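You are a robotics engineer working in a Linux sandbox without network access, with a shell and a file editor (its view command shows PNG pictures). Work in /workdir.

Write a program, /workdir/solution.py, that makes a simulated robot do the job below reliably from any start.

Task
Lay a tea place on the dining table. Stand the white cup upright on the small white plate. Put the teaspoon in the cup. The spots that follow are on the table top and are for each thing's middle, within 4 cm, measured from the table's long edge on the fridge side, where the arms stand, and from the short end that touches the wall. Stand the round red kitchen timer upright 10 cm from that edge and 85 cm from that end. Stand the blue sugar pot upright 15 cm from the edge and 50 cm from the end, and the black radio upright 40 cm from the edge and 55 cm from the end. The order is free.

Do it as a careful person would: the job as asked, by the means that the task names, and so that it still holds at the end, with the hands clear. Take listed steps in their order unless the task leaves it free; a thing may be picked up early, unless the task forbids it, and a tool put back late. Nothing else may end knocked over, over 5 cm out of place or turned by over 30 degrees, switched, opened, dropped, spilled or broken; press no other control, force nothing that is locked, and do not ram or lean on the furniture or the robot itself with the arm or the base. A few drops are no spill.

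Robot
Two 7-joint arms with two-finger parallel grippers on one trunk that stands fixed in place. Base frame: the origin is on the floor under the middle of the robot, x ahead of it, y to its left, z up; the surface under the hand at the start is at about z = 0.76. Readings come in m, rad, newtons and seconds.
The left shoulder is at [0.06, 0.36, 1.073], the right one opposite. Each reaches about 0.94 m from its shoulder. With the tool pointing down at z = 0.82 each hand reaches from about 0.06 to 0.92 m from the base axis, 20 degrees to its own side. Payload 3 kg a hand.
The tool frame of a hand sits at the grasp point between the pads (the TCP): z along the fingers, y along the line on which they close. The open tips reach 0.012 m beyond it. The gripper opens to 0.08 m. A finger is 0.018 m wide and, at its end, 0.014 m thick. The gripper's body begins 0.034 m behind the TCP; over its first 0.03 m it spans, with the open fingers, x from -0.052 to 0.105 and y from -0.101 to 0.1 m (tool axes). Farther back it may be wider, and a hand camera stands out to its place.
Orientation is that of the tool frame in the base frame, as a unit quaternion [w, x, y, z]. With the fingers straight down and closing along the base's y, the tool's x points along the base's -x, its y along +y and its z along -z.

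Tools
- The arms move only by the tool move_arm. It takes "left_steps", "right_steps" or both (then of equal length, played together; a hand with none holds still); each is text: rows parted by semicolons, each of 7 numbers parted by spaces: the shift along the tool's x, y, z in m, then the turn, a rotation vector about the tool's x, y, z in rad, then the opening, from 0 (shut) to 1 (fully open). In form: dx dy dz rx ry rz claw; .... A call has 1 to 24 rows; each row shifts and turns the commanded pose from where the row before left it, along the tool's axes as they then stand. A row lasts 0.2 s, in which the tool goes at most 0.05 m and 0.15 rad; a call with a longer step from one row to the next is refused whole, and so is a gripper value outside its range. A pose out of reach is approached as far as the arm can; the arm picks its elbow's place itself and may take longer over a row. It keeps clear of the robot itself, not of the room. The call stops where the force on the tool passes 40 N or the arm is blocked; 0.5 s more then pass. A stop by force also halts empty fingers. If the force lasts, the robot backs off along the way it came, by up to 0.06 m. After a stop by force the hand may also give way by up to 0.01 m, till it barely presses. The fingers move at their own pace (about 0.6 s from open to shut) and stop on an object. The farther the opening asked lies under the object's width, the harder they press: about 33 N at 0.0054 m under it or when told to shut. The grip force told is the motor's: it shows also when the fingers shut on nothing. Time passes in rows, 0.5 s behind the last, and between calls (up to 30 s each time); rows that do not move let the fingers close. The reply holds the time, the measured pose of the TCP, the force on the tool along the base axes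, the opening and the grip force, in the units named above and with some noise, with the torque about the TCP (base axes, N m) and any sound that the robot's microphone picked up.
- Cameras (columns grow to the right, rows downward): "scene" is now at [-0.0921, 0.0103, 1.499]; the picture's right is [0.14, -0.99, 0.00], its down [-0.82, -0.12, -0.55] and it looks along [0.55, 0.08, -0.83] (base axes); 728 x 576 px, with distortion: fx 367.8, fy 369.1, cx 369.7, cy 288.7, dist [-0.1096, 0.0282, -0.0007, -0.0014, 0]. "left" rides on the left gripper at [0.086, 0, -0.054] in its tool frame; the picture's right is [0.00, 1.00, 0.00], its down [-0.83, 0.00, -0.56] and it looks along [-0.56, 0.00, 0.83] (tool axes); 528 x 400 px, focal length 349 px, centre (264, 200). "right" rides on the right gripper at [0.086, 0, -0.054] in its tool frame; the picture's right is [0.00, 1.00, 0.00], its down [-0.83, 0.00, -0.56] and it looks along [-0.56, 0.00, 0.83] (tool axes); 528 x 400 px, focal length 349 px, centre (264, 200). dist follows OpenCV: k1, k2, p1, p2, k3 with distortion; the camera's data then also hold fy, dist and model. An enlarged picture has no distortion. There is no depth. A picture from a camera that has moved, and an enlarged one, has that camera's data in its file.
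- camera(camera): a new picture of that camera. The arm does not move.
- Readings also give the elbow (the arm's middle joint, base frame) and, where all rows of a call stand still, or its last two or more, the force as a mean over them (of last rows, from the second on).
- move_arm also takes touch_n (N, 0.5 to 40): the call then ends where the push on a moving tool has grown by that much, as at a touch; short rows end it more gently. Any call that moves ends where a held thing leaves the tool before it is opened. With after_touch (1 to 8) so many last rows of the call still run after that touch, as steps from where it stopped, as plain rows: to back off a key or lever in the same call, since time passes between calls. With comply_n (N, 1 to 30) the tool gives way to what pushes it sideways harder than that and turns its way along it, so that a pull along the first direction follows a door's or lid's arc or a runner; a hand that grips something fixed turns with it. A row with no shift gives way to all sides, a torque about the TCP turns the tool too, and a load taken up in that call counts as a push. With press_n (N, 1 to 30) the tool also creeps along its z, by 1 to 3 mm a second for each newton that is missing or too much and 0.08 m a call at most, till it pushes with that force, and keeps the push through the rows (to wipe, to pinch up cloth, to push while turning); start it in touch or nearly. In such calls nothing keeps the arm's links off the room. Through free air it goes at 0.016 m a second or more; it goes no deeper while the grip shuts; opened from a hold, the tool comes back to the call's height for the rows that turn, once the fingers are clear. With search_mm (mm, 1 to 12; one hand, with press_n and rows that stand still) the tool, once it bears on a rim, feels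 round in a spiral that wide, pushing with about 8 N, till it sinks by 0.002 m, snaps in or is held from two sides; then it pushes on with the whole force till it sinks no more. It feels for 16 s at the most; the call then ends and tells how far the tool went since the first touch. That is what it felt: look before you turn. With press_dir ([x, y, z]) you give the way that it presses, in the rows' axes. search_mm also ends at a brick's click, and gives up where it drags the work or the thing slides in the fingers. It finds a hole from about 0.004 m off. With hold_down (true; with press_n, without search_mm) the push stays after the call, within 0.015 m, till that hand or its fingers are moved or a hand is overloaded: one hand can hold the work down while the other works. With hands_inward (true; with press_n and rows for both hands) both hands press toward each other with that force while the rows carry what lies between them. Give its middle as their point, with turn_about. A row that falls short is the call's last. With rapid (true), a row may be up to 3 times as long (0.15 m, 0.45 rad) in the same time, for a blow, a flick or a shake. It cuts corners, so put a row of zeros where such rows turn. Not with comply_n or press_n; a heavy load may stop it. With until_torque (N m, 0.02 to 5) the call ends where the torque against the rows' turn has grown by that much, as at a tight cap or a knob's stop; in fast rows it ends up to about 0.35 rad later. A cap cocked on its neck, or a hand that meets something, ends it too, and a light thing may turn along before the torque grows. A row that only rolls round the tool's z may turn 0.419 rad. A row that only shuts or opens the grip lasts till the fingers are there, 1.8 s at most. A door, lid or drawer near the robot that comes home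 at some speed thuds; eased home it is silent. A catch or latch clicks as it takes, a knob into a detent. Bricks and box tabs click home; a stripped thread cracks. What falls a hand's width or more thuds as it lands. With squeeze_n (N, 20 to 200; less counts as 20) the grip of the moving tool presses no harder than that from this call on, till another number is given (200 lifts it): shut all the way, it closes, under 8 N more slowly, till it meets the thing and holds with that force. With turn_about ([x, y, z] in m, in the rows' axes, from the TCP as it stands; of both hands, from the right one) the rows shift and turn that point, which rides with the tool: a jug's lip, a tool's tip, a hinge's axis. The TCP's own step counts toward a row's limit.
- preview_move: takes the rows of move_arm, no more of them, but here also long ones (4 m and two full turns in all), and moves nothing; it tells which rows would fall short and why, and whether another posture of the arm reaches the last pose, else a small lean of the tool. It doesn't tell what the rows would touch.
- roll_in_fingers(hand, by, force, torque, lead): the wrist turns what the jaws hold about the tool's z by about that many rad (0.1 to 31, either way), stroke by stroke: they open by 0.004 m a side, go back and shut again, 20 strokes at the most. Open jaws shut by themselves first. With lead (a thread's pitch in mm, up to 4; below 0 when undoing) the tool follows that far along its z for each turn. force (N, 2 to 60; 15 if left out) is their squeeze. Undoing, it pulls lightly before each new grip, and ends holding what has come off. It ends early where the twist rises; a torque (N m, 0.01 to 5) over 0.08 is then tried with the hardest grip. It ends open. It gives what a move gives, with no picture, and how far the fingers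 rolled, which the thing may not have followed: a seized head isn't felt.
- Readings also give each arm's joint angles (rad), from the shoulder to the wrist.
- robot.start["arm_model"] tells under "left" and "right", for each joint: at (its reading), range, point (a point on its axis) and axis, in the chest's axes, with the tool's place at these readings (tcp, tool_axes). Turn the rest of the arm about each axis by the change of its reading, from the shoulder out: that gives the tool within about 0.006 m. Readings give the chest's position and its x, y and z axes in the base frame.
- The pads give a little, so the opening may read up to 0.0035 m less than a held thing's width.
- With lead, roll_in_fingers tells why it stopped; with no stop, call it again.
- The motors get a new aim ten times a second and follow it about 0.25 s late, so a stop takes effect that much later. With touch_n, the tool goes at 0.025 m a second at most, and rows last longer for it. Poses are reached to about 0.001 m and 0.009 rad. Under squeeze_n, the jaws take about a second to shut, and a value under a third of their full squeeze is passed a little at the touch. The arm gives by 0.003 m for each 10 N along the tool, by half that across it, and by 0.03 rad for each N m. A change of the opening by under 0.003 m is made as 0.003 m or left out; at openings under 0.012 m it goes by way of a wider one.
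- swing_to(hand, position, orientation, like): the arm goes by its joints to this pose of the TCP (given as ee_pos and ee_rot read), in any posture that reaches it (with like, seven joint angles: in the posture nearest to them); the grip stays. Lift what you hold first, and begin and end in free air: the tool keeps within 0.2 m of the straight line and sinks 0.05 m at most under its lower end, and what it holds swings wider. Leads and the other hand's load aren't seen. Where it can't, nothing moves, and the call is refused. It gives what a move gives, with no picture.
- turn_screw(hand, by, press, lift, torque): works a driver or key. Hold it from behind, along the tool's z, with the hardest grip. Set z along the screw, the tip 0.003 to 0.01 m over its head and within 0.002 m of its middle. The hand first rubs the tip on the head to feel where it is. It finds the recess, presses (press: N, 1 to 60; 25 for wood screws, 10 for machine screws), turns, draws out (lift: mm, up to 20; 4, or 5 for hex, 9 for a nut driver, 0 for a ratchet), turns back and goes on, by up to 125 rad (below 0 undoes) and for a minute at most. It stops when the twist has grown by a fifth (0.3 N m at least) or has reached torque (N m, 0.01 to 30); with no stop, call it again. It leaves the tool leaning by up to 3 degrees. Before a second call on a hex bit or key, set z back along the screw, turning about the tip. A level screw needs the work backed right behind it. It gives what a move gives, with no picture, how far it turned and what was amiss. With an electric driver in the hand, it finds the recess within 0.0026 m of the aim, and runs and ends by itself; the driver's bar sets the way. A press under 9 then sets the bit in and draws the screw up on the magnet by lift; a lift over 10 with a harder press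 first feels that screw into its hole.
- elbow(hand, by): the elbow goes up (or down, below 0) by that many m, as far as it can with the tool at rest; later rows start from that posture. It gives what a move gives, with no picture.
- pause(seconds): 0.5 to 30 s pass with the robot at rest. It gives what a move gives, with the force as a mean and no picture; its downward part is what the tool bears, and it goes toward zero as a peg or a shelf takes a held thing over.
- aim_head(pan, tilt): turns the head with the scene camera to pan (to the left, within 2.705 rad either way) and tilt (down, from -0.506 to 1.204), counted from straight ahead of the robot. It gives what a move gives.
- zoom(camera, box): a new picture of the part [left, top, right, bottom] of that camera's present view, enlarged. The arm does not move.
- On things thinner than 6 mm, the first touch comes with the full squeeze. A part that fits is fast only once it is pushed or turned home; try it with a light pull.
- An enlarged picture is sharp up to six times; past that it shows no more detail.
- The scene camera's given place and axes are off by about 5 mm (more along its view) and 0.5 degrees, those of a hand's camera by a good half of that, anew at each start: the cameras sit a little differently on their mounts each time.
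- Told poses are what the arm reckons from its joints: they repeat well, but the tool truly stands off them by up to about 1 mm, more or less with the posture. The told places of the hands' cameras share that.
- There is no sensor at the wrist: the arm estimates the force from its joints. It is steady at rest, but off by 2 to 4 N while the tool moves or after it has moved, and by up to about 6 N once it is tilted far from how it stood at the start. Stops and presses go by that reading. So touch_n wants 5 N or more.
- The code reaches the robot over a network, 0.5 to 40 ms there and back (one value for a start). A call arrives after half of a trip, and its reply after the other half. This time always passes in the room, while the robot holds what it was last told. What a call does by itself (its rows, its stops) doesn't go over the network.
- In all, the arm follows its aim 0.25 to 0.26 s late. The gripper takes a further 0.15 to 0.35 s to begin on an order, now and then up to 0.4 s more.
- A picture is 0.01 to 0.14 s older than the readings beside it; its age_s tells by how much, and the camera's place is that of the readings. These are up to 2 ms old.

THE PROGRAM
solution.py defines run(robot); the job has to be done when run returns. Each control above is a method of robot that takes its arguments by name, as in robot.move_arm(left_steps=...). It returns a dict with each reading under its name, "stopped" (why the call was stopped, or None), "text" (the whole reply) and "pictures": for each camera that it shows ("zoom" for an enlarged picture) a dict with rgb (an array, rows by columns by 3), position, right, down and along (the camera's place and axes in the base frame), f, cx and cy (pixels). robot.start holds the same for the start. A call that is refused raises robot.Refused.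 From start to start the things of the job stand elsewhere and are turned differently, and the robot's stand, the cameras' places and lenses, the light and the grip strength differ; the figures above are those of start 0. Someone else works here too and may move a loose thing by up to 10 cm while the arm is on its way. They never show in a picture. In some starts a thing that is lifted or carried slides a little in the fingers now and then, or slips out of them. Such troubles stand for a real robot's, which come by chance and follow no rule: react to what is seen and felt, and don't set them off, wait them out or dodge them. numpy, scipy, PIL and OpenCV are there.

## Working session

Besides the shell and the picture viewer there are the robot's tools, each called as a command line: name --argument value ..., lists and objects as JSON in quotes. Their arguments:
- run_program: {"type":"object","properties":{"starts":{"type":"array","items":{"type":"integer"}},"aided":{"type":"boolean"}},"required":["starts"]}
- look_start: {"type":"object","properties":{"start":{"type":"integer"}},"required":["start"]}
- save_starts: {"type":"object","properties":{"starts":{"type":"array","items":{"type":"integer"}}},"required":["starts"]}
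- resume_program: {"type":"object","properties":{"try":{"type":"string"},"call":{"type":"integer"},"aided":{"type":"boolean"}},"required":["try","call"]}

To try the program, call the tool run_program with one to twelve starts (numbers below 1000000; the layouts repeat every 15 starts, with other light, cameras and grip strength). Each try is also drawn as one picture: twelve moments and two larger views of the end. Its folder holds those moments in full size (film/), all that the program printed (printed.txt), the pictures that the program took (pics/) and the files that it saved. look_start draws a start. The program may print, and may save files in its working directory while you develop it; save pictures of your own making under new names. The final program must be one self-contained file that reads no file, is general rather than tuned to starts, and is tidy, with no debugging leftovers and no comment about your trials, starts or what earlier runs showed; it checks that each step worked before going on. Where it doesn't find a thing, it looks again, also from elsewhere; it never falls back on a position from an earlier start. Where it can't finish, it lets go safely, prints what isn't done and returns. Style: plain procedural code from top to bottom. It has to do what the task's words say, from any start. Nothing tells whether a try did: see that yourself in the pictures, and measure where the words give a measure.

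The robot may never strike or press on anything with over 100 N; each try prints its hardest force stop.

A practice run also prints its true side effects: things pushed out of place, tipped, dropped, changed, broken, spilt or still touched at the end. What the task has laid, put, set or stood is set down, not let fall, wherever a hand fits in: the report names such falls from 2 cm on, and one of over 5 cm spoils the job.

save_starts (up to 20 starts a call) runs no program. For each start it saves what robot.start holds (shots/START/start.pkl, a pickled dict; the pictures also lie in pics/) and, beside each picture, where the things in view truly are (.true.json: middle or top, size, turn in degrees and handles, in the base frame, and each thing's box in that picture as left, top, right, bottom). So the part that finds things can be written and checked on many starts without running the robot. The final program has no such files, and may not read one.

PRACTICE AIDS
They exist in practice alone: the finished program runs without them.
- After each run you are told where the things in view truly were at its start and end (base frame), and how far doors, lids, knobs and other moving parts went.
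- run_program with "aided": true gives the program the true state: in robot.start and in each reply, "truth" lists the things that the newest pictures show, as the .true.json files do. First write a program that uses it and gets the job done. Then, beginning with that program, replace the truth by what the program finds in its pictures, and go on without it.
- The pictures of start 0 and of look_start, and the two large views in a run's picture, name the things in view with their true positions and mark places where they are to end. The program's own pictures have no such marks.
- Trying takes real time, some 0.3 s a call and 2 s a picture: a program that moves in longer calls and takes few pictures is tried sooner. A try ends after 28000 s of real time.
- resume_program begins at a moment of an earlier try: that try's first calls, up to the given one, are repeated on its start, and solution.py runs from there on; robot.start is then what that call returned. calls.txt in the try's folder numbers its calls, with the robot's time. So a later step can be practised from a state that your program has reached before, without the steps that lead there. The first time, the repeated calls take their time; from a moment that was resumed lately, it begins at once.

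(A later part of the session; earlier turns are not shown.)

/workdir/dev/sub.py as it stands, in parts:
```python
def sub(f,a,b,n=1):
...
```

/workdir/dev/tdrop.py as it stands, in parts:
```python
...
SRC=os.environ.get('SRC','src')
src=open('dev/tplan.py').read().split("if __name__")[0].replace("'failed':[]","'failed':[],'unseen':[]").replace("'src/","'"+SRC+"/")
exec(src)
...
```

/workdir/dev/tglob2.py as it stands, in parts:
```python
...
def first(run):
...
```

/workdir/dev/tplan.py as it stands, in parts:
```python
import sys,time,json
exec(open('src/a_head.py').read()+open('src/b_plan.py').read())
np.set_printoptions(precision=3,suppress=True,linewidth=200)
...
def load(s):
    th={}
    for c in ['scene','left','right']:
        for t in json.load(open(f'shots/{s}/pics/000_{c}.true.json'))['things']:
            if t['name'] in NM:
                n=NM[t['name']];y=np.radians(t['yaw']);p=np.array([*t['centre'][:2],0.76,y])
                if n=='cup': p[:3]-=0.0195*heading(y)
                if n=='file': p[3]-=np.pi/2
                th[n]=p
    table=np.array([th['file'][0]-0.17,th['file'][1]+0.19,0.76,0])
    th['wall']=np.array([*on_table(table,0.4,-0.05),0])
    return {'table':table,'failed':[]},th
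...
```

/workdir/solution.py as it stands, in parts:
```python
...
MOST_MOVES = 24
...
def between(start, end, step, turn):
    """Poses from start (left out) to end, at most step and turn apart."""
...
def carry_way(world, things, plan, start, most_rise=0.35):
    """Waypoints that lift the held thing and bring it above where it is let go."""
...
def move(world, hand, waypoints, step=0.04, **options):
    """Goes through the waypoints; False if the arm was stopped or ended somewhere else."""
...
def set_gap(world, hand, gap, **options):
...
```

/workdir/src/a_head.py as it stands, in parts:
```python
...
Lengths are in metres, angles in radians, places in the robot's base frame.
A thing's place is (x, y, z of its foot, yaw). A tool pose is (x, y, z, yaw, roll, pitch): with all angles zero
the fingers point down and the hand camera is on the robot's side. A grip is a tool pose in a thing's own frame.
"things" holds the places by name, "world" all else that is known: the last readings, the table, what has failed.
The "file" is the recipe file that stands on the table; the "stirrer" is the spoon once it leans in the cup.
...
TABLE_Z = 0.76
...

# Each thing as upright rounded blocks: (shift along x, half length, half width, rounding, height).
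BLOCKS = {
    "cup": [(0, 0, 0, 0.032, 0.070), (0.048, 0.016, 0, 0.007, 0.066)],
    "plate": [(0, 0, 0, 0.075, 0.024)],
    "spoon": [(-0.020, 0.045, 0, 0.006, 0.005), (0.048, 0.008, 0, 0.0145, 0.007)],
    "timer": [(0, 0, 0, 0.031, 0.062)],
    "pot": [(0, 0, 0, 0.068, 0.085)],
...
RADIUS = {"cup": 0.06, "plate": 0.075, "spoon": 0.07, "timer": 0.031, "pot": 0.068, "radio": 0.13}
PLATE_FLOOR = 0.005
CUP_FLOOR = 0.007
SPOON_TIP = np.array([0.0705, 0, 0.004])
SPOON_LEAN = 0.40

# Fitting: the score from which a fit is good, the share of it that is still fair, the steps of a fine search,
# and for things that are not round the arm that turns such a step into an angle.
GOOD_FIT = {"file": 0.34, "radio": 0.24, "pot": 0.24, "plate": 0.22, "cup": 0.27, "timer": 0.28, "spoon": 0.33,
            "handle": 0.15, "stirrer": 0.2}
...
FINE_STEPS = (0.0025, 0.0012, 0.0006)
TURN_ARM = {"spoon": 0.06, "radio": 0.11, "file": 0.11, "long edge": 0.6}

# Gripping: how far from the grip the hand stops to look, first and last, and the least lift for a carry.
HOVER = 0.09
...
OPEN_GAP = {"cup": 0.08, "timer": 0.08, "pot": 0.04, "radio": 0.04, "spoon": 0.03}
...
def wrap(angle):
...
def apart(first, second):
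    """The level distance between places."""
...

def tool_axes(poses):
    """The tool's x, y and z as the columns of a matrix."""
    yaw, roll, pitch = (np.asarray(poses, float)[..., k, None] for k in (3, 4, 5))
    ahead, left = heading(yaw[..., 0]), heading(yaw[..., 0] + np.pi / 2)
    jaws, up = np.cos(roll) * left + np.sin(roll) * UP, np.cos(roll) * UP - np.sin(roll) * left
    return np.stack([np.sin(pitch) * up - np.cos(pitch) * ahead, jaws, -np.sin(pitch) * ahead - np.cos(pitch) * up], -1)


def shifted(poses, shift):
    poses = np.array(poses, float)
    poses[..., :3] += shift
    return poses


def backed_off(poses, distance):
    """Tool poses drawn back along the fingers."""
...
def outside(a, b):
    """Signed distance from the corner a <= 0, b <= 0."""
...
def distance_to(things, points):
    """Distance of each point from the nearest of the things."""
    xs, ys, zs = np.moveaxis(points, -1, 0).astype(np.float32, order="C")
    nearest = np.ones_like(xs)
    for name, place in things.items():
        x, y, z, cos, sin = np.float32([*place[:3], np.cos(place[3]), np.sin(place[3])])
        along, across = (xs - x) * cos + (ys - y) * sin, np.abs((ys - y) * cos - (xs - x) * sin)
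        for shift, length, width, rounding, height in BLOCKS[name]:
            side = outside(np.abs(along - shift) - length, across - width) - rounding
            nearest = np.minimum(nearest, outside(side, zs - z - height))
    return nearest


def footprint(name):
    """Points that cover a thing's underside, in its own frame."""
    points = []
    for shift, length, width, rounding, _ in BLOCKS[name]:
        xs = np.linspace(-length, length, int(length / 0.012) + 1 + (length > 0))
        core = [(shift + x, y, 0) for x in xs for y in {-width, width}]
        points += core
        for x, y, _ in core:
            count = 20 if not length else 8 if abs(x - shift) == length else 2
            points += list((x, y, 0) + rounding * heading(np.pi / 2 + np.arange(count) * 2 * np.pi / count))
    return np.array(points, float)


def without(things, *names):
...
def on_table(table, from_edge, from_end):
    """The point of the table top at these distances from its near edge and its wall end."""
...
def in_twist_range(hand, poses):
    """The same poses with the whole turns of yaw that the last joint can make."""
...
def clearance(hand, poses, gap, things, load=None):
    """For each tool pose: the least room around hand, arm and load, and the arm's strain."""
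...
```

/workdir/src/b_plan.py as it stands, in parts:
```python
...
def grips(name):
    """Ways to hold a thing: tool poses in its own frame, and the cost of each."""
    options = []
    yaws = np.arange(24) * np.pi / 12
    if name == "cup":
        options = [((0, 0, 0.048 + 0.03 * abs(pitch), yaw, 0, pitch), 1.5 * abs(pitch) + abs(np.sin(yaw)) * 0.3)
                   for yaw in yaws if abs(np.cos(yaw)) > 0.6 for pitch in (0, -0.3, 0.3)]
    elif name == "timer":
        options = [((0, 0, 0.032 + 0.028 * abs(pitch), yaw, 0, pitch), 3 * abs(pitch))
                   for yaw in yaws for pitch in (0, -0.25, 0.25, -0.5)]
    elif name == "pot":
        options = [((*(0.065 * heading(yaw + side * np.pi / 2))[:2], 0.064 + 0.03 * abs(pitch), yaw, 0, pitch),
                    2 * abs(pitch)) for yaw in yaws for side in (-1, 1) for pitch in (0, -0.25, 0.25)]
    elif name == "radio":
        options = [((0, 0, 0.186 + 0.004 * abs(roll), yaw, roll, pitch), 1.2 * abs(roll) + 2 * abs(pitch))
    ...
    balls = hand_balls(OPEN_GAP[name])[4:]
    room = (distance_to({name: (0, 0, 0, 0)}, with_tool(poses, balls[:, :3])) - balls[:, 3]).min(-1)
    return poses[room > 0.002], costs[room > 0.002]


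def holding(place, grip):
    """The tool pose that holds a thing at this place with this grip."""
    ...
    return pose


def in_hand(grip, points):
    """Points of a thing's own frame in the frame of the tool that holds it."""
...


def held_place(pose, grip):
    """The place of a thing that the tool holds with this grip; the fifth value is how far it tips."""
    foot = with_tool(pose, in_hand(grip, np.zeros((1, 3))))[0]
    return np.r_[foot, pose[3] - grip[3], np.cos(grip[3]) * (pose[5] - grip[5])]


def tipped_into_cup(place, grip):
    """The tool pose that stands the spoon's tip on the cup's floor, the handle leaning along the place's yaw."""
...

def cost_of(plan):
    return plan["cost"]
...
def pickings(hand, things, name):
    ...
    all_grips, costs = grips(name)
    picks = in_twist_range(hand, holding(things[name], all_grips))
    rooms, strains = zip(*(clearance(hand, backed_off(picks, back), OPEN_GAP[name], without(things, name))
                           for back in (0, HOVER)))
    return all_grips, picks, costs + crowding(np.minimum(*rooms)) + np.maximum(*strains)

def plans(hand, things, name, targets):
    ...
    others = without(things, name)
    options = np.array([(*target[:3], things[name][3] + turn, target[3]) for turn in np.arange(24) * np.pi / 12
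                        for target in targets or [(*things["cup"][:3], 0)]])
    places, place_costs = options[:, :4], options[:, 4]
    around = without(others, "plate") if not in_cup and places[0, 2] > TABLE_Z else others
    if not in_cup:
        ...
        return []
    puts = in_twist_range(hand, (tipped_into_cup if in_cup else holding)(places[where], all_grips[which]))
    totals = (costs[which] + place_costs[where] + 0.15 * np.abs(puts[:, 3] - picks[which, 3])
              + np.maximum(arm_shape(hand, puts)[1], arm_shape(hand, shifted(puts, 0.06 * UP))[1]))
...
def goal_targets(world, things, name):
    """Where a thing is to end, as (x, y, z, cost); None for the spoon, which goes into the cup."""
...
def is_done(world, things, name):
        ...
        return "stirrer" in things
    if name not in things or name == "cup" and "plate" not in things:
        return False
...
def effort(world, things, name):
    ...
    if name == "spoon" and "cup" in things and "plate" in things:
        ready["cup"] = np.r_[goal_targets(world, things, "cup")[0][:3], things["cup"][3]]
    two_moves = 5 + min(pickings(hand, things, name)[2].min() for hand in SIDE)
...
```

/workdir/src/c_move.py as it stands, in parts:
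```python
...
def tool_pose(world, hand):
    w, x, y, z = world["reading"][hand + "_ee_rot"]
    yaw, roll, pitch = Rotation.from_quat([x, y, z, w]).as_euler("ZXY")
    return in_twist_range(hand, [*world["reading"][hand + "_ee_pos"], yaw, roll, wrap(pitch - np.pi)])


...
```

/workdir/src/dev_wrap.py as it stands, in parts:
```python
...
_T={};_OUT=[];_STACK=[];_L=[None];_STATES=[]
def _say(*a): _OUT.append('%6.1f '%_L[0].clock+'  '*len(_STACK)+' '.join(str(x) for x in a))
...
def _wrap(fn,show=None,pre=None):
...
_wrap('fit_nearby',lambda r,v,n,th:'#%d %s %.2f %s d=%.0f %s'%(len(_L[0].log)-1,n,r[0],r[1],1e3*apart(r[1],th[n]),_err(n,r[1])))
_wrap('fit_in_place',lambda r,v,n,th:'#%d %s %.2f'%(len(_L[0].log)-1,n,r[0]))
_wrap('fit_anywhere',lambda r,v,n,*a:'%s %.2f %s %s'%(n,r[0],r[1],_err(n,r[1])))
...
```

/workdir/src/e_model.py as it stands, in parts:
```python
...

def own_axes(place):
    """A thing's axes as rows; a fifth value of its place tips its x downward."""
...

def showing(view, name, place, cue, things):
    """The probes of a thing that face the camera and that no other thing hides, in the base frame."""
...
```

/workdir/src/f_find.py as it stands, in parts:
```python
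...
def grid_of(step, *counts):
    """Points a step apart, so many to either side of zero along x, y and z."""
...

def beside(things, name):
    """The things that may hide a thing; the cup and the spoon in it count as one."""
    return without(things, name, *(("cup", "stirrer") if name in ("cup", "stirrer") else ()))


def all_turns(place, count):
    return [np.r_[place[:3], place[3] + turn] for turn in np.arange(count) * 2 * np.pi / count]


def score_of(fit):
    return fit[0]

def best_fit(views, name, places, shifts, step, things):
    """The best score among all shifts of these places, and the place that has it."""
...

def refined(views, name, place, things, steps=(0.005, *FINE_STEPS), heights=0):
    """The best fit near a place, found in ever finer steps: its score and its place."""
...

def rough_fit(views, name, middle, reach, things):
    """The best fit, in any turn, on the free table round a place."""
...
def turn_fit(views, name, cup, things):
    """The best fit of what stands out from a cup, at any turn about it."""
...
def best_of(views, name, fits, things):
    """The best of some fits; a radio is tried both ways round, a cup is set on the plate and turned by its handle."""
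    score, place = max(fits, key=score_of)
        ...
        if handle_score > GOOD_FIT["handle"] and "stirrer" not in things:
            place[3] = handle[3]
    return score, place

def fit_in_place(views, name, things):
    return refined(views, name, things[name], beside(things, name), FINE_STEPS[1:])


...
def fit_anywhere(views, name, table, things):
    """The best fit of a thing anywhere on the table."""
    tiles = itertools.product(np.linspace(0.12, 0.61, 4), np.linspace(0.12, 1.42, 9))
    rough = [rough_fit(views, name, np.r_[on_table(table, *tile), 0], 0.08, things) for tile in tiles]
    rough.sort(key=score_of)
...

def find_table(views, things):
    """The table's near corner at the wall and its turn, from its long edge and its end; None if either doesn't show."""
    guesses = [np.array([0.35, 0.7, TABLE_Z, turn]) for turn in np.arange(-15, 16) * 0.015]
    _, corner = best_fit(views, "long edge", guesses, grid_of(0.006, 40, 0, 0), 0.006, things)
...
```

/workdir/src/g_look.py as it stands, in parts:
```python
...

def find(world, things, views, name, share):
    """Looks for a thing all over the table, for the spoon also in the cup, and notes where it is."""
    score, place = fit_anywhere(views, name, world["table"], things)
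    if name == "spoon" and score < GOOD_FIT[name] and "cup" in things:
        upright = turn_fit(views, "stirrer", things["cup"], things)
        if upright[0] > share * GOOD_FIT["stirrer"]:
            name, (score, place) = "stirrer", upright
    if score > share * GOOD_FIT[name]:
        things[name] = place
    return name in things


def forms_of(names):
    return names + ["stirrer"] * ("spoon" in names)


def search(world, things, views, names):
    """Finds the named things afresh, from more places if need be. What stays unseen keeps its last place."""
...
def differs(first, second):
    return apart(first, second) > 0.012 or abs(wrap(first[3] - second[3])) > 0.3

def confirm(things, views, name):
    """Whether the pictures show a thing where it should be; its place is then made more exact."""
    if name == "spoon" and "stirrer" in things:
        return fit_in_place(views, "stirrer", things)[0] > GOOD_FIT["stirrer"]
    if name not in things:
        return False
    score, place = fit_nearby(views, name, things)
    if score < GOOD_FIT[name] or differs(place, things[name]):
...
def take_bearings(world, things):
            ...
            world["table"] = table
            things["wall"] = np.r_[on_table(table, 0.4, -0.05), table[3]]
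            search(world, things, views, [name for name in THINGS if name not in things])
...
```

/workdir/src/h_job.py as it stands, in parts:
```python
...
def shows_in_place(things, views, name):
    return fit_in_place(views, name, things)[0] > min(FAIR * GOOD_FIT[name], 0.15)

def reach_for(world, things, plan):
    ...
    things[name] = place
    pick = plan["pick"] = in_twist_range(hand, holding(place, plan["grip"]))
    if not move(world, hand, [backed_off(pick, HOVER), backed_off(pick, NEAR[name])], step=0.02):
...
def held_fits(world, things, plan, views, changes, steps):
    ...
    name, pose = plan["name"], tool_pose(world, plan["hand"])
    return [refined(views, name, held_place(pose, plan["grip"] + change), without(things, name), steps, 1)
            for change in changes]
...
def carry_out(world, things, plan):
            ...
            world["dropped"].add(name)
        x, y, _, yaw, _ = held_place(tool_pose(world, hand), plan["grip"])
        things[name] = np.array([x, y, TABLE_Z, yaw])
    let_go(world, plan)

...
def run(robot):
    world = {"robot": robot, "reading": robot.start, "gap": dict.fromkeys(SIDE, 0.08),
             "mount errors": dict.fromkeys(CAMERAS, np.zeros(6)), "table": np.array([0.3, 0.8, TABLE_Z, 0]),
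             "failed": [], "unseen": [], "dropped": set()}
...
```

```bash
cd /workdir && cp -r src src_bak_v2 && python - <<'E'
exec(open('dev/sub.py').read())
def cut(f,a,z,new):
    s=open('src/'+f).read();i=s.index(a);j=s.index(z,i);open('src/'+f,'w').write(s[:i]+new+s[j:])
a='a_head.py';b='b_plan.py';c='c_move.py';e='e_model.py';f='f_find.py';g='g_look.py';h='h_job.py'
sub(a,'''A thing's place is (x, y, z of its foot, yaw). A tool pose is (x, y, z, yaw, roll, pitch): with all angles zero
the fingers point down and the hand camera is on the robot's side. A grip is a tool pose in a thing's own frame.
''','''A thing's place and a tool pose are both (x, y, z, yaw, roll, pitch). With all angles zero a thing stands upright on
that point, and a tool points down with its camera on the robot's side. A grip is a tool pose in a thing's own frame.
''')
sub(a,'''# Each thing as upright rounded blocks: (shift along x, half length, half width, rounding, height).
''','''# Each thing as upright rounded blocks: (shift along x, half length, half width, rounding, height).
# The "rim" is a hollow stand-in for the plate that lets the fingers reach into it and close beside it.
''')
sub(a,'''    "spoon": [(-0.020''','''    "rim": [(0, 0, 0, 0.068, 0.016)],
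    "spoon": [(-0.020''')
sub(a,'''SPOON_LEAN = 0.40
''','''SPOON_IN_CUP = np.array([-0.009, 0, CUP_FLOOR, np.pi, 0, 1.17])
''')
sub(a,'''# and for things that are not round the arm that turns such a step into an angle.
''','''# for things that are not round the arm that turns such a step into an angle, and how far a fallen thing is looked
# for rolled and pitched, in steps of 0.15.
''')
sub(a,'''"long edge": 0.6}
''','''"long edge": 0.6}
LEAN_STEPS = {"cup": (6, 6), "timer": (6, 6), "pot": (1, 1), "spoon": (0, 2)}
''')
cut(a,'def tool_axes(poses):','def shifted(','''def upright(point, yaw=0.0):
    return np.r_[point[:3], yaw, 0, 0]


def leans(place):
    """Whether a thing is tilted or propped up, not standing on the table or on the plate's floor."""
    return place[4:].any() or place[2] > TABLE_Z + PLATE_FLOOR + 0.001


def axes_of(poses):
    """The turn of places or poses, as a matrix whose columns are their own x, y and z."""
    angles = np.moveaxis(np.asarray(poses, float)[..., 3:], -1, 0)
    (cos_y, cos_r, cos_p), (sin_y, sin_r, sin_p) = np.cos(angles), np.sin(angles)
    rows = [[cos_y * cos_p - sin_y * sin_r * sin_p, -sin_y * cos_r, cos_y * sin_p + sin_y * sin_r * cos_p],
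            [sin_y * cos_p + cos_y * sin_r * sin_p, cos_y * cos_r, sin_y * sin_p - cos_y * sin_r * cos_p],
            [-cos_r * sin_p, sin_r, cos_r * cos_p]]
    return np.moveaxis(np.array(rows), (0, 1), (-2, -1))


def tool_axes(poses):
    return axes_of(poses) * (-1, 1, -1)


def pose_of(points, axes):
    angles = [np.arctan2(-axes[..., 0, 1], axes[..., 1, 1]), np.arcsin(np.clip(axes[..., 2, 1], -1, 1)),
              np.arctan2(-axes[..., 2, 0], axes[..., 2, 2])]
    return np.concatenate([points, np.stack(angles, -1)], -1)


def combined(outer, inner):
    """Poses that are given in the frame of the outer ones, in the base frame."""
    axes = axes_of(outer)
    return pose_of(outer[..., :3] + (axes @ inner[..., :3, None])[..., 0], axes @ axes_of(inner))


''')
cut(a,'    xs, ys, zs = np.moveaxis','def footprint(','''    flat = points.reshape(-1, 3).T.astype(np.float32, order="C")
    nearest = np.ones_like(flat[0])
    for name, place in things.items():
        along, across, up = np.float32(axes_of(place).T) @ (flat - np.float32(place[:3, None]))
        for shift, length, width, rounding, height in BLOCKS[name]:
            side = outside(np.abs(along - shift) - length, np.abs(across) - width) - rounding
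            nearest = np.minimum(nearest, outside(np.abs(side) if name == "rim" else side, up - height))
    return nearest.reshape(points.shape[:-1])


''')
sub(b,'{name: (0, 0, 0, 0)}','{name: np.zeros(6)}')
cut(b,'def holding(place, grip):','def in_hand(','')
cut(b,'def held_place(pose, grip):','def cost_of(','''def held_place(pose, grip):
    """The place of a thing that the tool holds with this grip."""
    axes = axes_of(pose) @ axes_of(grip).T
    return pose_of(pose[:3] - axes @ grip[:3], axes)


''')
sub(b,'''    picks = in_twist_range(hand, holding(things[name], all_grips))
    rooms, strains = zip(*(clearance(hand, backed_off(picks, back), OPEN_GAP[name], without(things, name))
                           for back in (0, HOVER)))
''','''    picks = in_twist_range(hand, combined(things[name], all_grips))
    others = {"rim" if other == "plate" else other: place for other, place in without(things, name).items()}
    rooms, strains = zip(*(clearance(hand, backed_off(picks, back), OPEN_GAP[name], others) for back in (0, HOVER)))
''')
sub(b,'''    options = np.array([(*target[:3], things[name][3] + turn, target[3]) for turn in np.arange(24) * np.pi / 12
                        for target in targets or [(*things["cup"][:3], 0)]])
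    places, place_costs = options[:, :4], options[:, 4]
''','''    options = np.array([(*target[:3], things[name][3] + turn, 0, 0, target[3]) for turn in np.arange(24) * np.pi / 12
                        for target in targets or [(*things["cup"][:3], 0)]])
    places, place_costs = options[:, :6], options[:, 6]
''')
sub(b,'''    puts = in_twist_range(hand, (tipped_into_cup if in_cup else holding)(places[where], all_grips[which]))
''','''    holds_at = combined(SPOON_IN_CUP, shifted(all_grips, -SPOON_TIP)) if in_cup else all_grips
    puts = in_twist_range(hand, combined(places[where], holds_at[which]))
''')
sub(b,'''    if name not in things or name == "cup" and "plate" not in things:''','''    if name not in things or leans(things[name]) or name == "cup" and "plate" not in things:''')
sub(b,'np.r_[goal_targets(world, things, "cup")[0][:3], things["cup"][3]]','upright(goal_targets(world, things, "cup")[0], things["cup"][3])')
sub(c,'''    yaw, roll, pitch = Rotation.from_quat([x, y, z, w]).as_euler("ZXY")
    return in_twist_range(hand, [*world["reading"][hand + "_ee_pos"], yaw, roll, wrap(pitch - np.pi)])
''','''    axes = Rotation.from_quat([x, y, z, w]).as_matrix() * (-1, 1, -1)
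    return in_twist_range(hand, pose_of(world["reading"][hand + "_ee_pos"], axes))
''')
cut(e,'def own_axes(place):','def showing(','')
sub(e,'own_axes(place)','axes_of(place).T')
cut(f,'def beside(things, name):','def score_of(','''def beside(things, name):
    """The things that may hide a thing; the cup and the spoon in it count as one, and the plate hides no spoon."""
    return without(things, name, *{"cup": ["stirrer"], "stirrer": ["cup"], "spoon": ["plate"]}.get(name, []))


def all_turns(place, count):
    """A place turned about its own upright in so many even steps."""
    return combined(place, np.outer(np.arange(count) * 2 * np.pi / count, (0, 0, 0, 1, 0, 0)))


''')
cut(f,'def refined(','def rough_fit(','''def refined(views, name, place, things, steps=(0.005, *FINE_STEPS), held=False):
    """The best fit near a place, found in ever finer steps: its score and its place."""
    leaning = leans(place) and name in LEAN_STEPS and not held
    free = np.eye(6)[3:][[name in TURN_ARM, leaning and name != "spoon", leaning]] / TURN_ARM.get(name, 0.05)
    for step in np.repeat(steps, 1 + leaning):
        places = [place] + [place + count * step * turn for turn in free for count in (-1, 1, -2, 2)]
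        score, place = best_fit(views, name, places, grid_of(step, 3, 3, int(held or leaning)), step, things)
    return score, place


''')
sub(f,'''    """The best of some fits; a radio is tried both ways round, a cup is set on the plate and turned by its handle."""''','''    """The best of some fits; a radio is tried both ways round, a cup is set on the plate and turned by its handle."""''')
sub(f,'''    if name == "cup":
        place[2] = TABLE_Z + PLATE_FLOOR * ("plate" in things and apart(place, things["plate"]) < 0.04)
        score, place = refined(views, name, place, beside(things, name), FINE_STEPS)
        handle_score''','''    if name == "cup" and not leans(place):
        place[2] = TABLE_Z + PLATE_FLOOR * ("plate" in things and apart(place, things["plate"]) < 0.04)
        score, place = refined(views, name, place, beside(things, name), FINE_STEPS)
    if name == "cup":
        handle_score''')
sub(f,'place[3] = handle[3]','place[3:] = handle[3:]')
sub(f,'''    return refined(views, name, things[name], beside(things, name), FINE_STEPS[1:])
''','''    """How well the views show a thing at its known place, a radio either way round."""
    return max(refined(views, name, place, beside(things, name), FINE_STEPS[1:])[0]
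               for place in all_turns(things[name], 2 if name == "radio" else 1))
''')
s=open('src/'+f).read().replace('def fit_in_place(','def score_in_place(');open('src/'+f,'w').write(s)
sub(f,'np.r_[on_table(table, *tile), 0]','upright(on_table(table, *tile))')
sub(f,'''def find_table(''','''def fit_leaning(views, name, things):
    """The best fit of a thing that has fallen onto the plate or its rim and leans there."""
    middle, count = upright([*things["plate"][:2], TABLE_Z + 0.018]), round((RADIUS["plate"] + RADIUS[name]) / 0.009)
    rough = [best_fit(views, name, all_turns(middle, 44 if name in TURN_ARM else 1) + np.r_[0, 0, 0, lean],
                      grid_of(0.008, count, count, 1), 0.008, {}) for lean in grid_of(0.15, 0, *LEAN_STEPS[name])]
    rough.sort(key=score_of)
    return best_of(views, name, [refined(views, name, place, beside(things, name)) for _, place in rough[-5:]], things)


def find_table(''')
sub(f,'np.array([0.35, 0.7, TABLE_Z, turn])','upright((0.35, 0.7, TABLE_Z), turn)')
cut(g,'def find(world','def forms_of(','''def find(world, things, views, name, share):
    """Looks for a thing all over the table, then in the cup (the spoon) and on the plate, and notes where it is."""
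    score, place = fit_anywhere(views, name, world["table"], things)
    if name == "spoon" and score < GOOD_FIT[name] and "cup" in things:
        in_cup = turn_fit(views, "stirrer", things["cup"], things)
        if in_cup[0] > share * GOOD_FIT["stirrer"]:
            name, (score, place) = "stirrer", in_cup
    if name in LEAN_STEPS and "plate" in things and (score < GOOD_FIT[name] or name in world["dropped"]):
        leaning = fit_leaning(views, name, things)
        if leaning[0] > 1.2 * score:
            score, place = leaning
    if score > share * GOOD_FIT[name]:
        things[name] = place
    return name in things


''')
sub(g,'abs(wrap(first[3] - second[3])) > 0.3','np.abs(wrap(first[3:] - second[3:])).max() > 0.3')
sub(g,'''fit_in_place(views, "stirrer", things)[0] >''','''score_in_place(views, "stirrer", things) >''')
sub(g,'''    if name not in things:
        return False
    score''','''    if name not in things or leans(things[name]):
        return False
    score''')
sub(g,'''    """Whether the pictures show a thing where it should be; its place is then made more exact."""''','''    """Whether the pictures show a thing standing where it should; its place is then made more exact."""''')
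sub(g,'fit_in_place(views, name, things)[0]','score_in_place(views, name, things)')
sub(g,'np.r_[on_table(table, 0.4, -0.05), table[3]]','upright(on_table(table, 0.4, -0.05), table[3])')
sub(h,'fit_in_place(views, name, things)[0]','score_in_place(views, name, things)')
sub(h,'holding(place, plan["grip"])','combined(place, plan["grip"])')
sub(h,'without(things, name), steps, 1)','without(things, name), steps, held=True)')
sub(h,'''        x, y, _, yaw, _ = held_place(tool_pose(world, hand), plan["grip"])
        things[name] = np.array([x, y, TABLE_Z, yaw])
''','''        x, y, _, yaw, _, _ = held_place(tool_pose(world, hand), plan["grip"])
        things[name] = upright((x, y, TABLE_Z), yaw)
''')
sub(h,'np.array([0.3, 0.8, TABLE_Z, 0])','upright((0.3, 0.8, TABLE_Z))')
w='dev_wrap.py'
sub(w,'''_wrap('fit_in_place',lambda r,v,n,th:'#%d %s %.2f'%(len(_L[0].log)-1,n,r[0]))''','''_wrap('score_in_place',lambda r,v,n,th:'#%d %s %.2f'%(len(_L[0].log)-1,n,r))
_wrap('fit_leaning',lambda r,v,n,*a:'%s %.2f %s %s'%(n,r[0],r[1],_T.get(n,(0,{}))[1].get('centre')))''')
sub('dev/tplan.py','p=np.array([*t[\'centre\'][:2],0.76,y])','p=np.array([*t[\'centre\'][:2],0.76,y,0,0])')
sub('dev/tplan.py','th[\'file\'][1]+0.19,0.76,0])','th[\'file\'][1]+0.19,0.76,0,0,0])')
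sub('dev/tplan.py','-0.05),0])','-0.05),0,0,0])')
E
grep -n "holding\|own_axes\|fit_in_place\|SPOON_LEAN" src/[a-h]_*.py; export OMP_NUM_THREADS=1; python dev/tdrop.py base save > dev/base_new2.txt 2>&1; cat dev/base_new2.txt
```

```text
0 timer:l1.3 cup:r0.4 spoon:l0.9 pot:r0.0 radio:r1.3 | left () 12s
1 timer:l0.2 radio:r1.0 cup:r0.4 spoon:l2.0 pot:r0.0 | left () 15s
2 timer:l0.2 pot:r0.0 cup:r0.5 spoon:l2.3 radio:r1.1 | left () 18s
3 cup:l0.3 timer:l0.9 spoon:l1.1 pot:r0.0 radio:r0.8 | left () 14s
4 cup:l0.4 timer:r0.4 pot:l0.0 spoon:l0.9 radio:r1.4 | left () 12s
5 timer:l0.1 cup:r0.4 spoon:l0.9 pot:r0.1 radio:r1.3 | left () 8s
6 timer:l0.6 pot:r0.0 cup:r0.5 spoon:l4.1 radio:r1.1 | left () 29s
7 timer:l1.2 cup:r0.5 spoon:l2.2 pot:r0.0 radio:r1.1 | left () 14s
8 radio:r1.2 timer:l0.4 cup:r0.5 spoon:l1.0 pot:l0.0 radio:l1.1 | left () 62s
9 radio:r0.6 cup:l1.5 spoon:l0.4 radio:l0.8 timer:l0.4 pot:l0.0 | left () 28s
10 cup:l0.3 timer:l0.7 pot:l0.0 spoon:l1.9 radio:r1.1 | left () 14s
11 timer:l2.8 cup:r0.5 spoon:r2.1 pot:r0.0 radio:r1.3 | left () 12s
12 cup:l0.5 timer:l0.1 spoon:r1.2 pot:r0.0 radio:r0.8 | left () 15s
13 timer:l1.3 cup:r0.4 spoon:l1.3 pot:r0.0 radio:r1.1 | left () 11s
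14 timer:l0.5 cup:l0.9 radio:l2.8 spoon:l1.2 pot:l0.0 | left () 12s
```

```bash
cd /workdir && cat > src/dev_drops.py <<'E'

_left={'cup':2,'spoon':2};_rng=[None];MOST_MOVES=30
_carry=carry
def carry(world,things,plan):
    n,h=plan['name'],plan['hand']
    if _rng[0] is None: _rng[0]=np.random.default_rng(int(abs(world['mount errors']['scene'][0])*1e7))
    if _left.get(n) and (plan['in cup'] or plan['place'][2]>TABLE_Z) and apart(things[n],things['plate'])>0.1:
        _left[n]-=1;way=carry_way(world,things,plan,plan['pick']);d=_rng[0].uniform(0.035,0.095) if n=='cup' else _rng[0].uniform(0.02,0.1)
        path=[way[0]]+[p for a,b in zip(way[:-1],way[1:]) for p in between(a,b,0.004,1)]
        k=next((i for i,p in enumerate(path) if apart(held_place(p,plan['grip']),things['plate'])<d),len(path)-1)
        ws=[w for w in way if any(np.allclose(w,p) for p in path[:k])]
        move(world,h,way[:1],step=0.015);move(world,h,ws[1:]+[path[k]],step=0.025);set_gap(world,h,OPEN_GAP[n]);set_gap(world,h,OPEN_GAP[n])
        t=_T[n][1];_say('DROP',n,'%.3f'%d,t['centre'],t['yaw'],'tilt',t['tilt'],t['foot_top_z'],'off %.3f'%apart(t['centre'],things['plate']));print(_OUT[-1])
        return False
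    return _carry(world,things,plan)
E
cat src/[a-h]_*.py src/dev_wrap.py src/dev_drops.py > solution.py; python -c "import solution"
```

```text
(no output)
```

run_program --starts '[105,108,110,111]' --aided true

```text
start 105: the program ran to its end; ended at 1011 s after 430 calls; force stops 0; side effects: none; picture: runs/020_start105/film.png
truly, at the start (base frame, m): tea cup middle [0.451, -0.373, 0.795], turned 161.0 degrees; dessert plate middle [0.638, -0.139, 0.772], turned 91.0 degrees; teaspoon middle [0.56, 0.189, 0.764], turned 90.0 degrees; kitchen timer middle [0.661, 0.421, 0.777], turned 178.0 degrees; dining table top [0.715, -0.205, 0.76], turned 90.0 degrees; sugar pot middle [0.43, 0.25, 0.803], turned -169.0 degrees; radio middle [0.84, -0.289, 0.856], turned 121.0 degrees; dial middle [0.661, 0.421, 0.808], turned to 0.0 degrees (shut 0.0, open 355.0); recipe file middle [0.5, 0.52, 0.915], turned 98.0 degrees
truly, at the end (base frame, m): tea cup middle [0.656, -0.149, 0.799], turned -96.0 degrees; dessert plate middle [0.656, -0.128, 0.772], turned 87.0 degrees; teaspoon middle [0.661, -0.147, 0.826], turned 102.0 degrees; kitchen timer middle [0.438, -0.139, 0.777], turned 28.0 degrees; dining table top [0.715, -0.205, 0.76], turned 90.0 degrees; sugar pot middle [0.487, 0.213, 0.803], turned -168.0 degrees; radio middle [0.734, 0.16, 0.856], turned 137.0 degrees; recipe file middle [0.5, 0.52, 0.915], turned 98.0 degrees
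truly, parts that move: dial turns from 0 (shut) to 355 (open) degrees: 0 at the start, 0 to 0 on the way, 0 at the end; radio tuning knob turns from 0 (shut) to 270 (open) degrees: 0 at the start, 0 to 0 on the way, 0 at the end; wooden tea box lid turns from 0 (shut) to 105 (open) degrees: -0 at the start, -0 to -0 on the way, -0 at the end; radio volume knob turns from 0 (shut) to 270 (open) degrees: 0 at the start, 0 to 0 on the way, 0 at the end
Things are not as planned at the timer; looking again.
 173.3 DROP cup 0.079 [0.55, -0.23, 0.792] -154.0 tilt 54 [0.725, 0.86] off 0.127
The cup has slipped out of the fingers.
 256.6 DROP cup 0.065 [0.549, -0.184, 0.793] -81.0 tilt 47 [0.726, 0.86] off 0.104
The cup has slipped out of the fingers.
 373.7 DROP spoon 0.033 [0.704, -0.085, 0.786] 179.0 tilt 8 [0.773, 0.799] off 0.065
The spoon has slipped out of the fingers.
Things are not as planned at the spoon; looking again.
The tea place is laid.
moves 10 scans 13 moved 0 back 0 cpu 655

start 108: the program ran to its end; ended at 500 s after 270 calls; force stops 0; side effects: none; picture: runs/020_start108/film.png
truly, at the start (base frame, m): tea cup middle [0.467, -0.288, 0.795], turned -48.0 degrees; dessert plate middle [0.374, -0.05, 0.772], turned 162.0 degrees; teaspoon middle [0.54, -0.009, 0.764], turned -65.0 degrees; kitchen timer middle [0.528, 0.283, 0.777], turned -179.0 degrees; dining table top [0.665, -0.255, 0.76], turned 90.0 degrees; sugar pot middle [0.374, 0.298, 0.803], turned 17.0 degrees; radio middle [0.865, -0.209, 0.856], turned 4.0 degrees; dial middle [0.528, 0.283, 0.808], turned to 0.0 degrees (shut 0.0, open 355.0); recipe file middle [0.45, 0.47, 0.915], turned 98.0 degrees
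truly, at the end (base frame, m): tea cup middle [0.387, -0.065, 0.799], turned -58.0 degrees; dessert plate middle [0.379, -0.051, 0.772], turned 161.0 degrees; teaspoon middle [0.362, -0.057, 0.825], turned 25.0 degrees; kitchen timer middle [0.384, -0.191, 0.777], turned 121.0 degrees; dining table top [0.665, -0.255, 0.76], turned 90.0 degrees; sugar pot middle [0.436, 0.161, 0.803], turned 14.0 degrees; radio middle [0.682, 0.115, 0.856], turned 33.0 degrees; recipe file middle [0.45, 0.47, 0.915], turned 98.0 degrees
truly, parts that move: dial turns from 0 (shut) to 355 (open) degrees: 0 at the start, 0 to 0 on the way, 0 at the end
  88.2 DROP cup 0.076 [0.411, -0.165, 0.794] -48.0 tilt 34 [0.731, 0.857] off 0.121
The cup has slipped out of the fingers.
 252.1 DROP spoon 0.096 [0.434, 0.021, 0.764] -47.0 tilt 0 [0.76, 0.767] off 0.091
The spoon has slipped out of the fingers.
Things are not as planned at the spoon; looking again.
Things are not as planned at the spoon; looking again.
The tea place is laid.
moves 9 scans 4 moved 0 back 0 cpu 242

start 110: the program ran to its end; ended at 541 s after 267 calls; force stops 0; side effects: fruit plate was pushed out of place; picture: runs/020_start110/film.png
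truly, at the start (base frame, m): tea cup middle [0.655, -0.281, 0.795], turned -12.0 degrees; dessert plate middle [0.419, 0.018, 0.772], turned -82.0 degrees; teaspoon middle [0.493, 0.206, 0.764], turned 162.0 degrees; kitchen timer middle [0.65, 0.353, 0.777], turned -138.0 degrees; dining table top [0.715, -0.205, 0.76], turned 90.0 degrees; sugar pot middle [0.437, 0.329, 0.803], turned -83.0 degrees; radio middle [0.815, -0.329, 0.856], turned -105.0 degrees; dial middle [0.65, 0.353, 0.808], turned to 0.0 degrees (shut 0.0, open 355.0); recipe file middle [0.5, 0.52, 0.915], turned 98.0 degrees; radio volume knob middle [0.751, -0.366, 0.816], turned to 0.0 degrees (shut 0.0, open 270.0); radio tuning knob middle [0.739, -0.411, 0.816], turned to 0.0 degrees (shut 0.0, open 270.0)
truly, at the end (base frame, m): tea cup middle [0.48, -0.034, 0.8], turned -27.0 degrees; dessert plate middle [0.464, -0.025, 0.772], turned -82.0 degrees; teaspoon middle [0.448, -0.037, 0.824], turned 44.0 degrees; kitchen timer middle [0.436, -0.14, 0.777], turned -138.0 degrees; dining table top [0.715, -0.205, 0.76], turned 90.0 degrees; sugar pot middle [0.489, 0.209, 0.803], turned -87.0 degrees; radio middle [0.736, 0.16, 0.856], turned -75.0 degrees; recipe file middle [0.5, 0.52, 0.915], turned 98.0 degrees
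truly, parts that move: dial turns from 0 (shut) to 355 (open) degrees: 0 at the start, 0 to 0 on the way, 0 at the end; radio volume knob turns from 0 (shut) to 270 (open) degrees: 0 at the start, 0 to 0 on the way, 0 at the end; radio tuning knob turns from 0 (shut) to 270 (open) degrees: 0 at the start, 0 to 0 on the way, 0 at the end
 121.8 DROP cup 0.044 [0.474, -0.027, 0.799] -11.0 tilt 0 [0.764, 0.834] off 0.070
The cup has slipped out of the fingers.
 229.8 DROP spoon 0.055 [0.542, -0.042, 0.78] 121.0 tilt 163 [0.755, 0.804] off 0.079
The spoon has slipped out of the fingers.
The tea place is laid.
moves 7 scans 6 moved 0 back 0 cpu 284

start 111: the program ran to its end; ended at 2349 s after 856 calls; force stops 0; side effects: none; picture: runs/020_start111/film.png
truly, at the start (base frame, m): tea cup middle [0.59, -0.349, 0.795], turned 135.0 degrees; dessert plate middle [0.489, 0.003, 0.772], turned -91.0 degrees; teaspoon middle [0.641, 0.382, 0.764], turned -118.0 degrees; kitchen timer middle [0.731, 0.401, 0.777], turned 0.0 degrees; dining table top [0.715, -0.205, 0.76], turned 90.0 degrees; sugar pot middle [0.432, 0.22, 0.803], turned -4.0 degrees; radio middle [0.774, -0.136, 0.856], turned 111.0 degrees; recipe file middle [0.5, 0.52, 0.915], turned 98.0 degrees; dial middle [0.731, 0.401, 0.808], turned to 0.0 degrees (shut 0.0, open 355.0); radio tuning knob middle [0.786, -0.026, 0.816], turned to 0.0 degrees (shut 0.0, open 270.0)
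truly, at the end (base frame, m): tea cup middle [0.471, 0.016, 0.799], turned 141.0 degrees; dessert plate middle [0.484, 0.004, 0.772], turned -95.0 degrees; teaspoon middle [0.41, 0.075, 0.762], turned -14.0 degrees; kitchen timer middle [0.433, -0.138, 0.777], turned 0.0 degrees; dining table top [0.715, -0.205, 0.76], turned 90.0 degrees; sugar pot middle [0.486, 0.211, 0.803], turned 19.0 degrees; radio middle [0.735, 0.157, 0.856], turned 127.0 degrees; recipe file middle [0.5, 0.52, 0.915], turned 98.0 degrees
truly, parts that move: dial turns from 0 (shut) to 355 (open) degrees: 0 at the start, 0 to 0.1 on the way, 0.1 at the end; radio tuning knob turns from 0 (shut) to 270 (open) degrees: 0 at the start, 0 to 0 on the way, 0 at the end; radio volume knob turns from 0 (shut) to 270 (open) degrees: 0 at the start, 0 to 0 on the way, 0 at the end; wooden tea box lid turns from 0 (shut) to 105 (open) degrees: -0 at the start, -0 to -0 on the way, -0 at the end
 160.9 DROP cup 0.050 [0.482, -0.009, 0.798] 145.0 tilt 33 [0.736, 0.861] off 0.014
The cup has slipped out of the fingers.
 286.4 DROP spoon 0.085 [0.51, 0.115, 0.763] -27.0 tilt 178 [0.756, 0.769] off 0.113
The spoon has slipped out of the fingers.
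Things are not as planned at the pot; looking again.
 636.8 DROP spoon 0.060 [0.41, 0.075, 0.762] -14.0 tilt 177 [0.756, 0.769] off 0.102
The spoon has slipped out of the fingers.
Things are not as planned at the spoon; looking again.
Things are not as planned at the spoon; looking again.
Things are not as planned at the spoon; looking again.
Things are not as planned at the spoon; looking again.
Things are not as planned at the spoon; looking again.
Things are not as planned at the spoon; looking again.
Things are not as planned at the spoon; looking again.
Things are not as planned at the spoon; looking again.
Things are not as planned at the spoon; looking again.
Things are not as planned at the spoon; looking again.
Things are not as planned at the spoon; looking again.
Not done: spoon
moves 21 scans 32 moved 0 back 0 cpu 1793
```

```bash
cd /workdir && grep -vE "fit_nearby.* d=[0-3] |score_in_place|mount_err" runs/020_start111/out.txt | awk '$1>280 && $1<1000' | cut -c1-200 | head -70
```

```text
 286.4 DROP spoon 0.085 [0.51, 0.115, 0.763] -27.0 tilt 178 [0.756, 0.769] off 0.113
 288.8 let_go [0.5424, 0.0379, 0.9893] F[-0.2, -0.8, 0.2] gap 0.0 grip 21.7 
 293.9     fit_nearby #157 spoon 0.41 [ 0.506  0.117  0.76  -0.506  0.    -0.   ] d=33 err -4 2 mm -2 deg TILT 178 
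 293.9   confirm spoon UNSURE 
 327.3   scan 6 views 
 327.3     fit_anywhere spoon 0.35 [ 0.511  0.116  0.76  -0.46   0.     0.   ] err 1 1 mm 1 deg TILT 178 (16s)
 327.3     fit_leaning spoon 0.45 [ 0.51   0.115  0.76  -0.458  0.     0.1  ] [0.51, 0.115, 0.763] (16s)
 327.3   search ['spoon'] unseen [] (32s)
 327.3 survey open ('radio', 'spoon') (34s)
 327.3 choose PLAN pot left cost 0.99 pick [ 0.439  0.165  0.824 -0.785  0.    -0.   ] put [ 0.411  0.314  0.824 -0.785  0.    -0.   ] rise 0.025 (8s)
 361.9 reach_for False [0.4405, 0.1649, 0.8659] F[-0.9, -1.4, 2.0] gap 0.04 grip 0.0 
 367.1     fit_nearby #184 pot 0.42 [ 0.547  0.247  0.76   0.     0.    -0.   ] d=71 err -0 -0 mm 
 367.1   confirm pot UNSURE 
 367.1   confirm spoon UNSURE 
 398.8   scan 6 views 
 398.8     fit_anywhere pot 0.50 [ 0.548  0.247  0.76  -0.     0.    -0.   ] err 1 -0 mm 
 398.8     fit_anywhere spoon 0.34 [ 0.51   0.116  0.76  -0.466  0.     0.   ] err 0 1 mm 0 deg TILT 178 (15s)
 398.8     fit_leaning spoon 0.47 [ 0.51   0.116  0.758 -0.478  0.     0.072] [0.51, 0.115, 0.763] (16s)
 398.8   search ['pot', 'spoon'] unseen [] (32s)
 398.8 survey open ('pot', 'radio', 'spoon') (34s)
 398.8 choose PLAN pot left cost 0.64 pick [ 0.531  0.184  0.824 -0.262  0.    -0.   ] put [ 0.54   0.297  0.824 -0.262  0.    -0.   ] rise 0.025 (9s)
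 435.8 reach_for True [0.5297, 0.1843, 0.8237] F[-0.5, -1.2, 1.1] gap 0.04 grip 0.1 (4s)
 441.3   sits_well True [0.778, 0.87] 
 443.0     fit_nearby #216 spoon 0.12 [ 0.568  0.172  0.749 -3.315 -0.03  -0.139] d=81 err 58 57 mm -163 deg TILT 178 
 443.0 carry True [0.5401, 0.2974, 0.8493] F[-2.4, -0.7, -3.6] gap 0.0066 grip 28.1 
 446.6   #218 STOP stopped in row 7 (left hand): the force on the tool changed by as much as was asked; the commanded pose now li
 446.6 lower True dz 2 [0.5473, 0.2986, 0.8261] F[-1.5, -1.2, -3.0] gap 0.0066 grip 27.3 
 449.3 let_go [0.5474, 0.2994, 0.9057] F[-2.0, -1.1, -2.0] gap 0.0396 grip 0.1 
 452.7   confirm spoon UNSURE 
 485.6   scan 6 views 
 485.6     fit_anywhere spoon 0.35 [ 0.511  0.116  0.76  -0.466  0.     0.   ] err 1 1 mm 0 deg TILT 178 (17s)
 485.6     fit_leaning spoon 0.48 [ 0.51   0.116  0.758 -0.478  0.     0.06 ] [0.51, 0.115, 0.763] (17s)
 485.6   search ['spoon'] unseen [] (34s)
 485.6 survey open ('pot', 'radio', 'spoon') (36s)
 485.6 choose PLAN radio right cost 1.13 pick [ 0.768 -0.136  0.948  1.965 -0.45  -0.   ] put [ 0.736  0.16   0.948  2.226 -0.45  -0.   ] rise 0.025 
 522.6     fit_nearby #246 radio 0.42 [ 0.772 -0.142  0.76   1.936  0.     0.   ] d=6 err -2 -6 mm -0 deg 
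 525.2     fit_nearby #250 spoon 0.41 [ 0.502  0.116  0.766 -0.488  0.     0.04 ] d=8 err -8 1 mm -1 deg TILT 178 
 525.2 reach_for True [0.7702, -0.1363, 0.9474] F[-0.2, 0.9, 0.7] gap 0.04 grip 0.0 (5s)
 535.4     fit_nearby #255 plate 0.11 [ 0.487  0.     0.76   0.     0.    -0.   ] d=5 err 3 -4 mm 
 535.4 carry True [0.7356, 0.1593, 0.9728] F[0.0, 0.4, -12.4] gap 0.0119 grip 17.1 
 539.6   #257 STOP stopped in row 7 (right hand): the force on the tool changed by as much as was asked; the commanded pose now l
 539.6 lower True dz 1 [0.7356, 0.1595, 0.9489] F[-0.2, 0.8, -8.2] gap 0.0119 grip 17.4 
 543.2 let_go [0.7074, 0.1383, 1.0192] F[1.7, 0.9, -0.2] gap 0.0398 grip 0.1 
 547.9   confirm spoon UNSURE 
 581.3   scan 6 views 
 581.3     fit_anywhere spoon 0.33 [ 0.511  0.116  0.76  -0.456  0.     0.   ] err 1 1 mm 1 deg TILT 178 (17s)
 581.3     fit_leaning spoon 0.45 [ 0.51   0.116  0.758 -0.48   0.     0.058] [0.51, 0.115, 0.763] (15s)
 581.3   search ['spoon'] unseen [] (32s)
 581.3 survey open ('pot', 'spoon') (34s)
 581.3 choose PLAN spoon right cost 2.01 pick [0.455 0.144 0.776 2.662 0.    0.542] put [ 0.456 -0.013  0.899  3.709  0.    -0.57 ] rise 0.025 
 620.3   fit_nearby #285 spoon 0.37 [ 0.506  0.115  0.755 -0.48   0.     0.088] d=4 err -4 -0 mm -1 deg TILT 178 
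 625.0     fit_nearby #291 cup 0.25 [ 0.371  0.106  0.76   0.17   0.    -0.   ] d=152 err -115 102 mm -130 deg 
 625.0     fit_nearby #291 timer 0.32 [ 0.453 -0.144  0.76   0.     0.    -0.   ] d=22 err 20 -6 mm 
 625.0 reach_for True [0.4509, 0.1426, 0.775] F[-0.9, 2.6, 0.6] gap 0.0295 grip 0.0 (5s)
 636.8 DROP spoon 0.060 [0.41, 0.075, 0.762] -14.0 tilt 177 [0.756, 0.769] off 0.102
 639.5 let_go [0.4843, 0.0666, 1.0373] F[-1.7, -0.3, -1.0] gap 0.0 grip 19.4 
 644.7     fit_nearby #302 spoon 0.24 [ 0.521  0.072  0.76  -0.195  0.     0.   ] d=50 err 111 -3 mm 3 deg TILT 177 
 644.7   confirm spoon UNSURE 
 677.0   scan 6 views 
 677.0     fit_anywhere spoon 0.28 [ 0.718 -0.765  0.76  -1.414  0.     0.   ] err 308 -840 mm -67 deg TILT 177 (18s)
 677.0     turn_fit stirrer 0.03 [ 0.483  0.003  0.764 -2.413  0.    -0.   ] 
 677.0     fit_leaning spoon 0.26 [ 0.446  0.071  0.767 -0.143  0.    -0.083] [0.41, 0.075, 0.762] (18s)
 740.4     scan 8 views 
 740.4     fit_anywhere spoon 0.26 [ 0.725 -0.773  0.76  -1.511  0.    -0.   ] err 315 -848 mm -73 deg TILT 177 (35s)
 740.4     turn_fit stirrer 0.00 [ 0.486  0.003  0.766 -1.226  0.    -0.   ] 
 740.4     fit_leaning spoon 0.25 [ 0.447  0.071  0.767 -0.143  0.    -0.088] [0.41, 0.075, 0.762] (35s)
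 740.4   search ['spoon'] unseen [] (107s)
 740.4 survey open ('pot', 'spoon') (109s)
 740.4 choose PLAN pot left cost 0.08 pick [ 0.512  0.314  0.824 -0.785  0.    -0.   ] put [ 0.44   0.164  0.824 -0.785  0.    -0.   ] rise 0.025 
 777.2     fit_nearby #346 spoon 0.27 [ 0.718 -0.765  0.76  -1.408  0.     0.   ] d=11 err 308 -840 mm -67 deg TILT 177 
```

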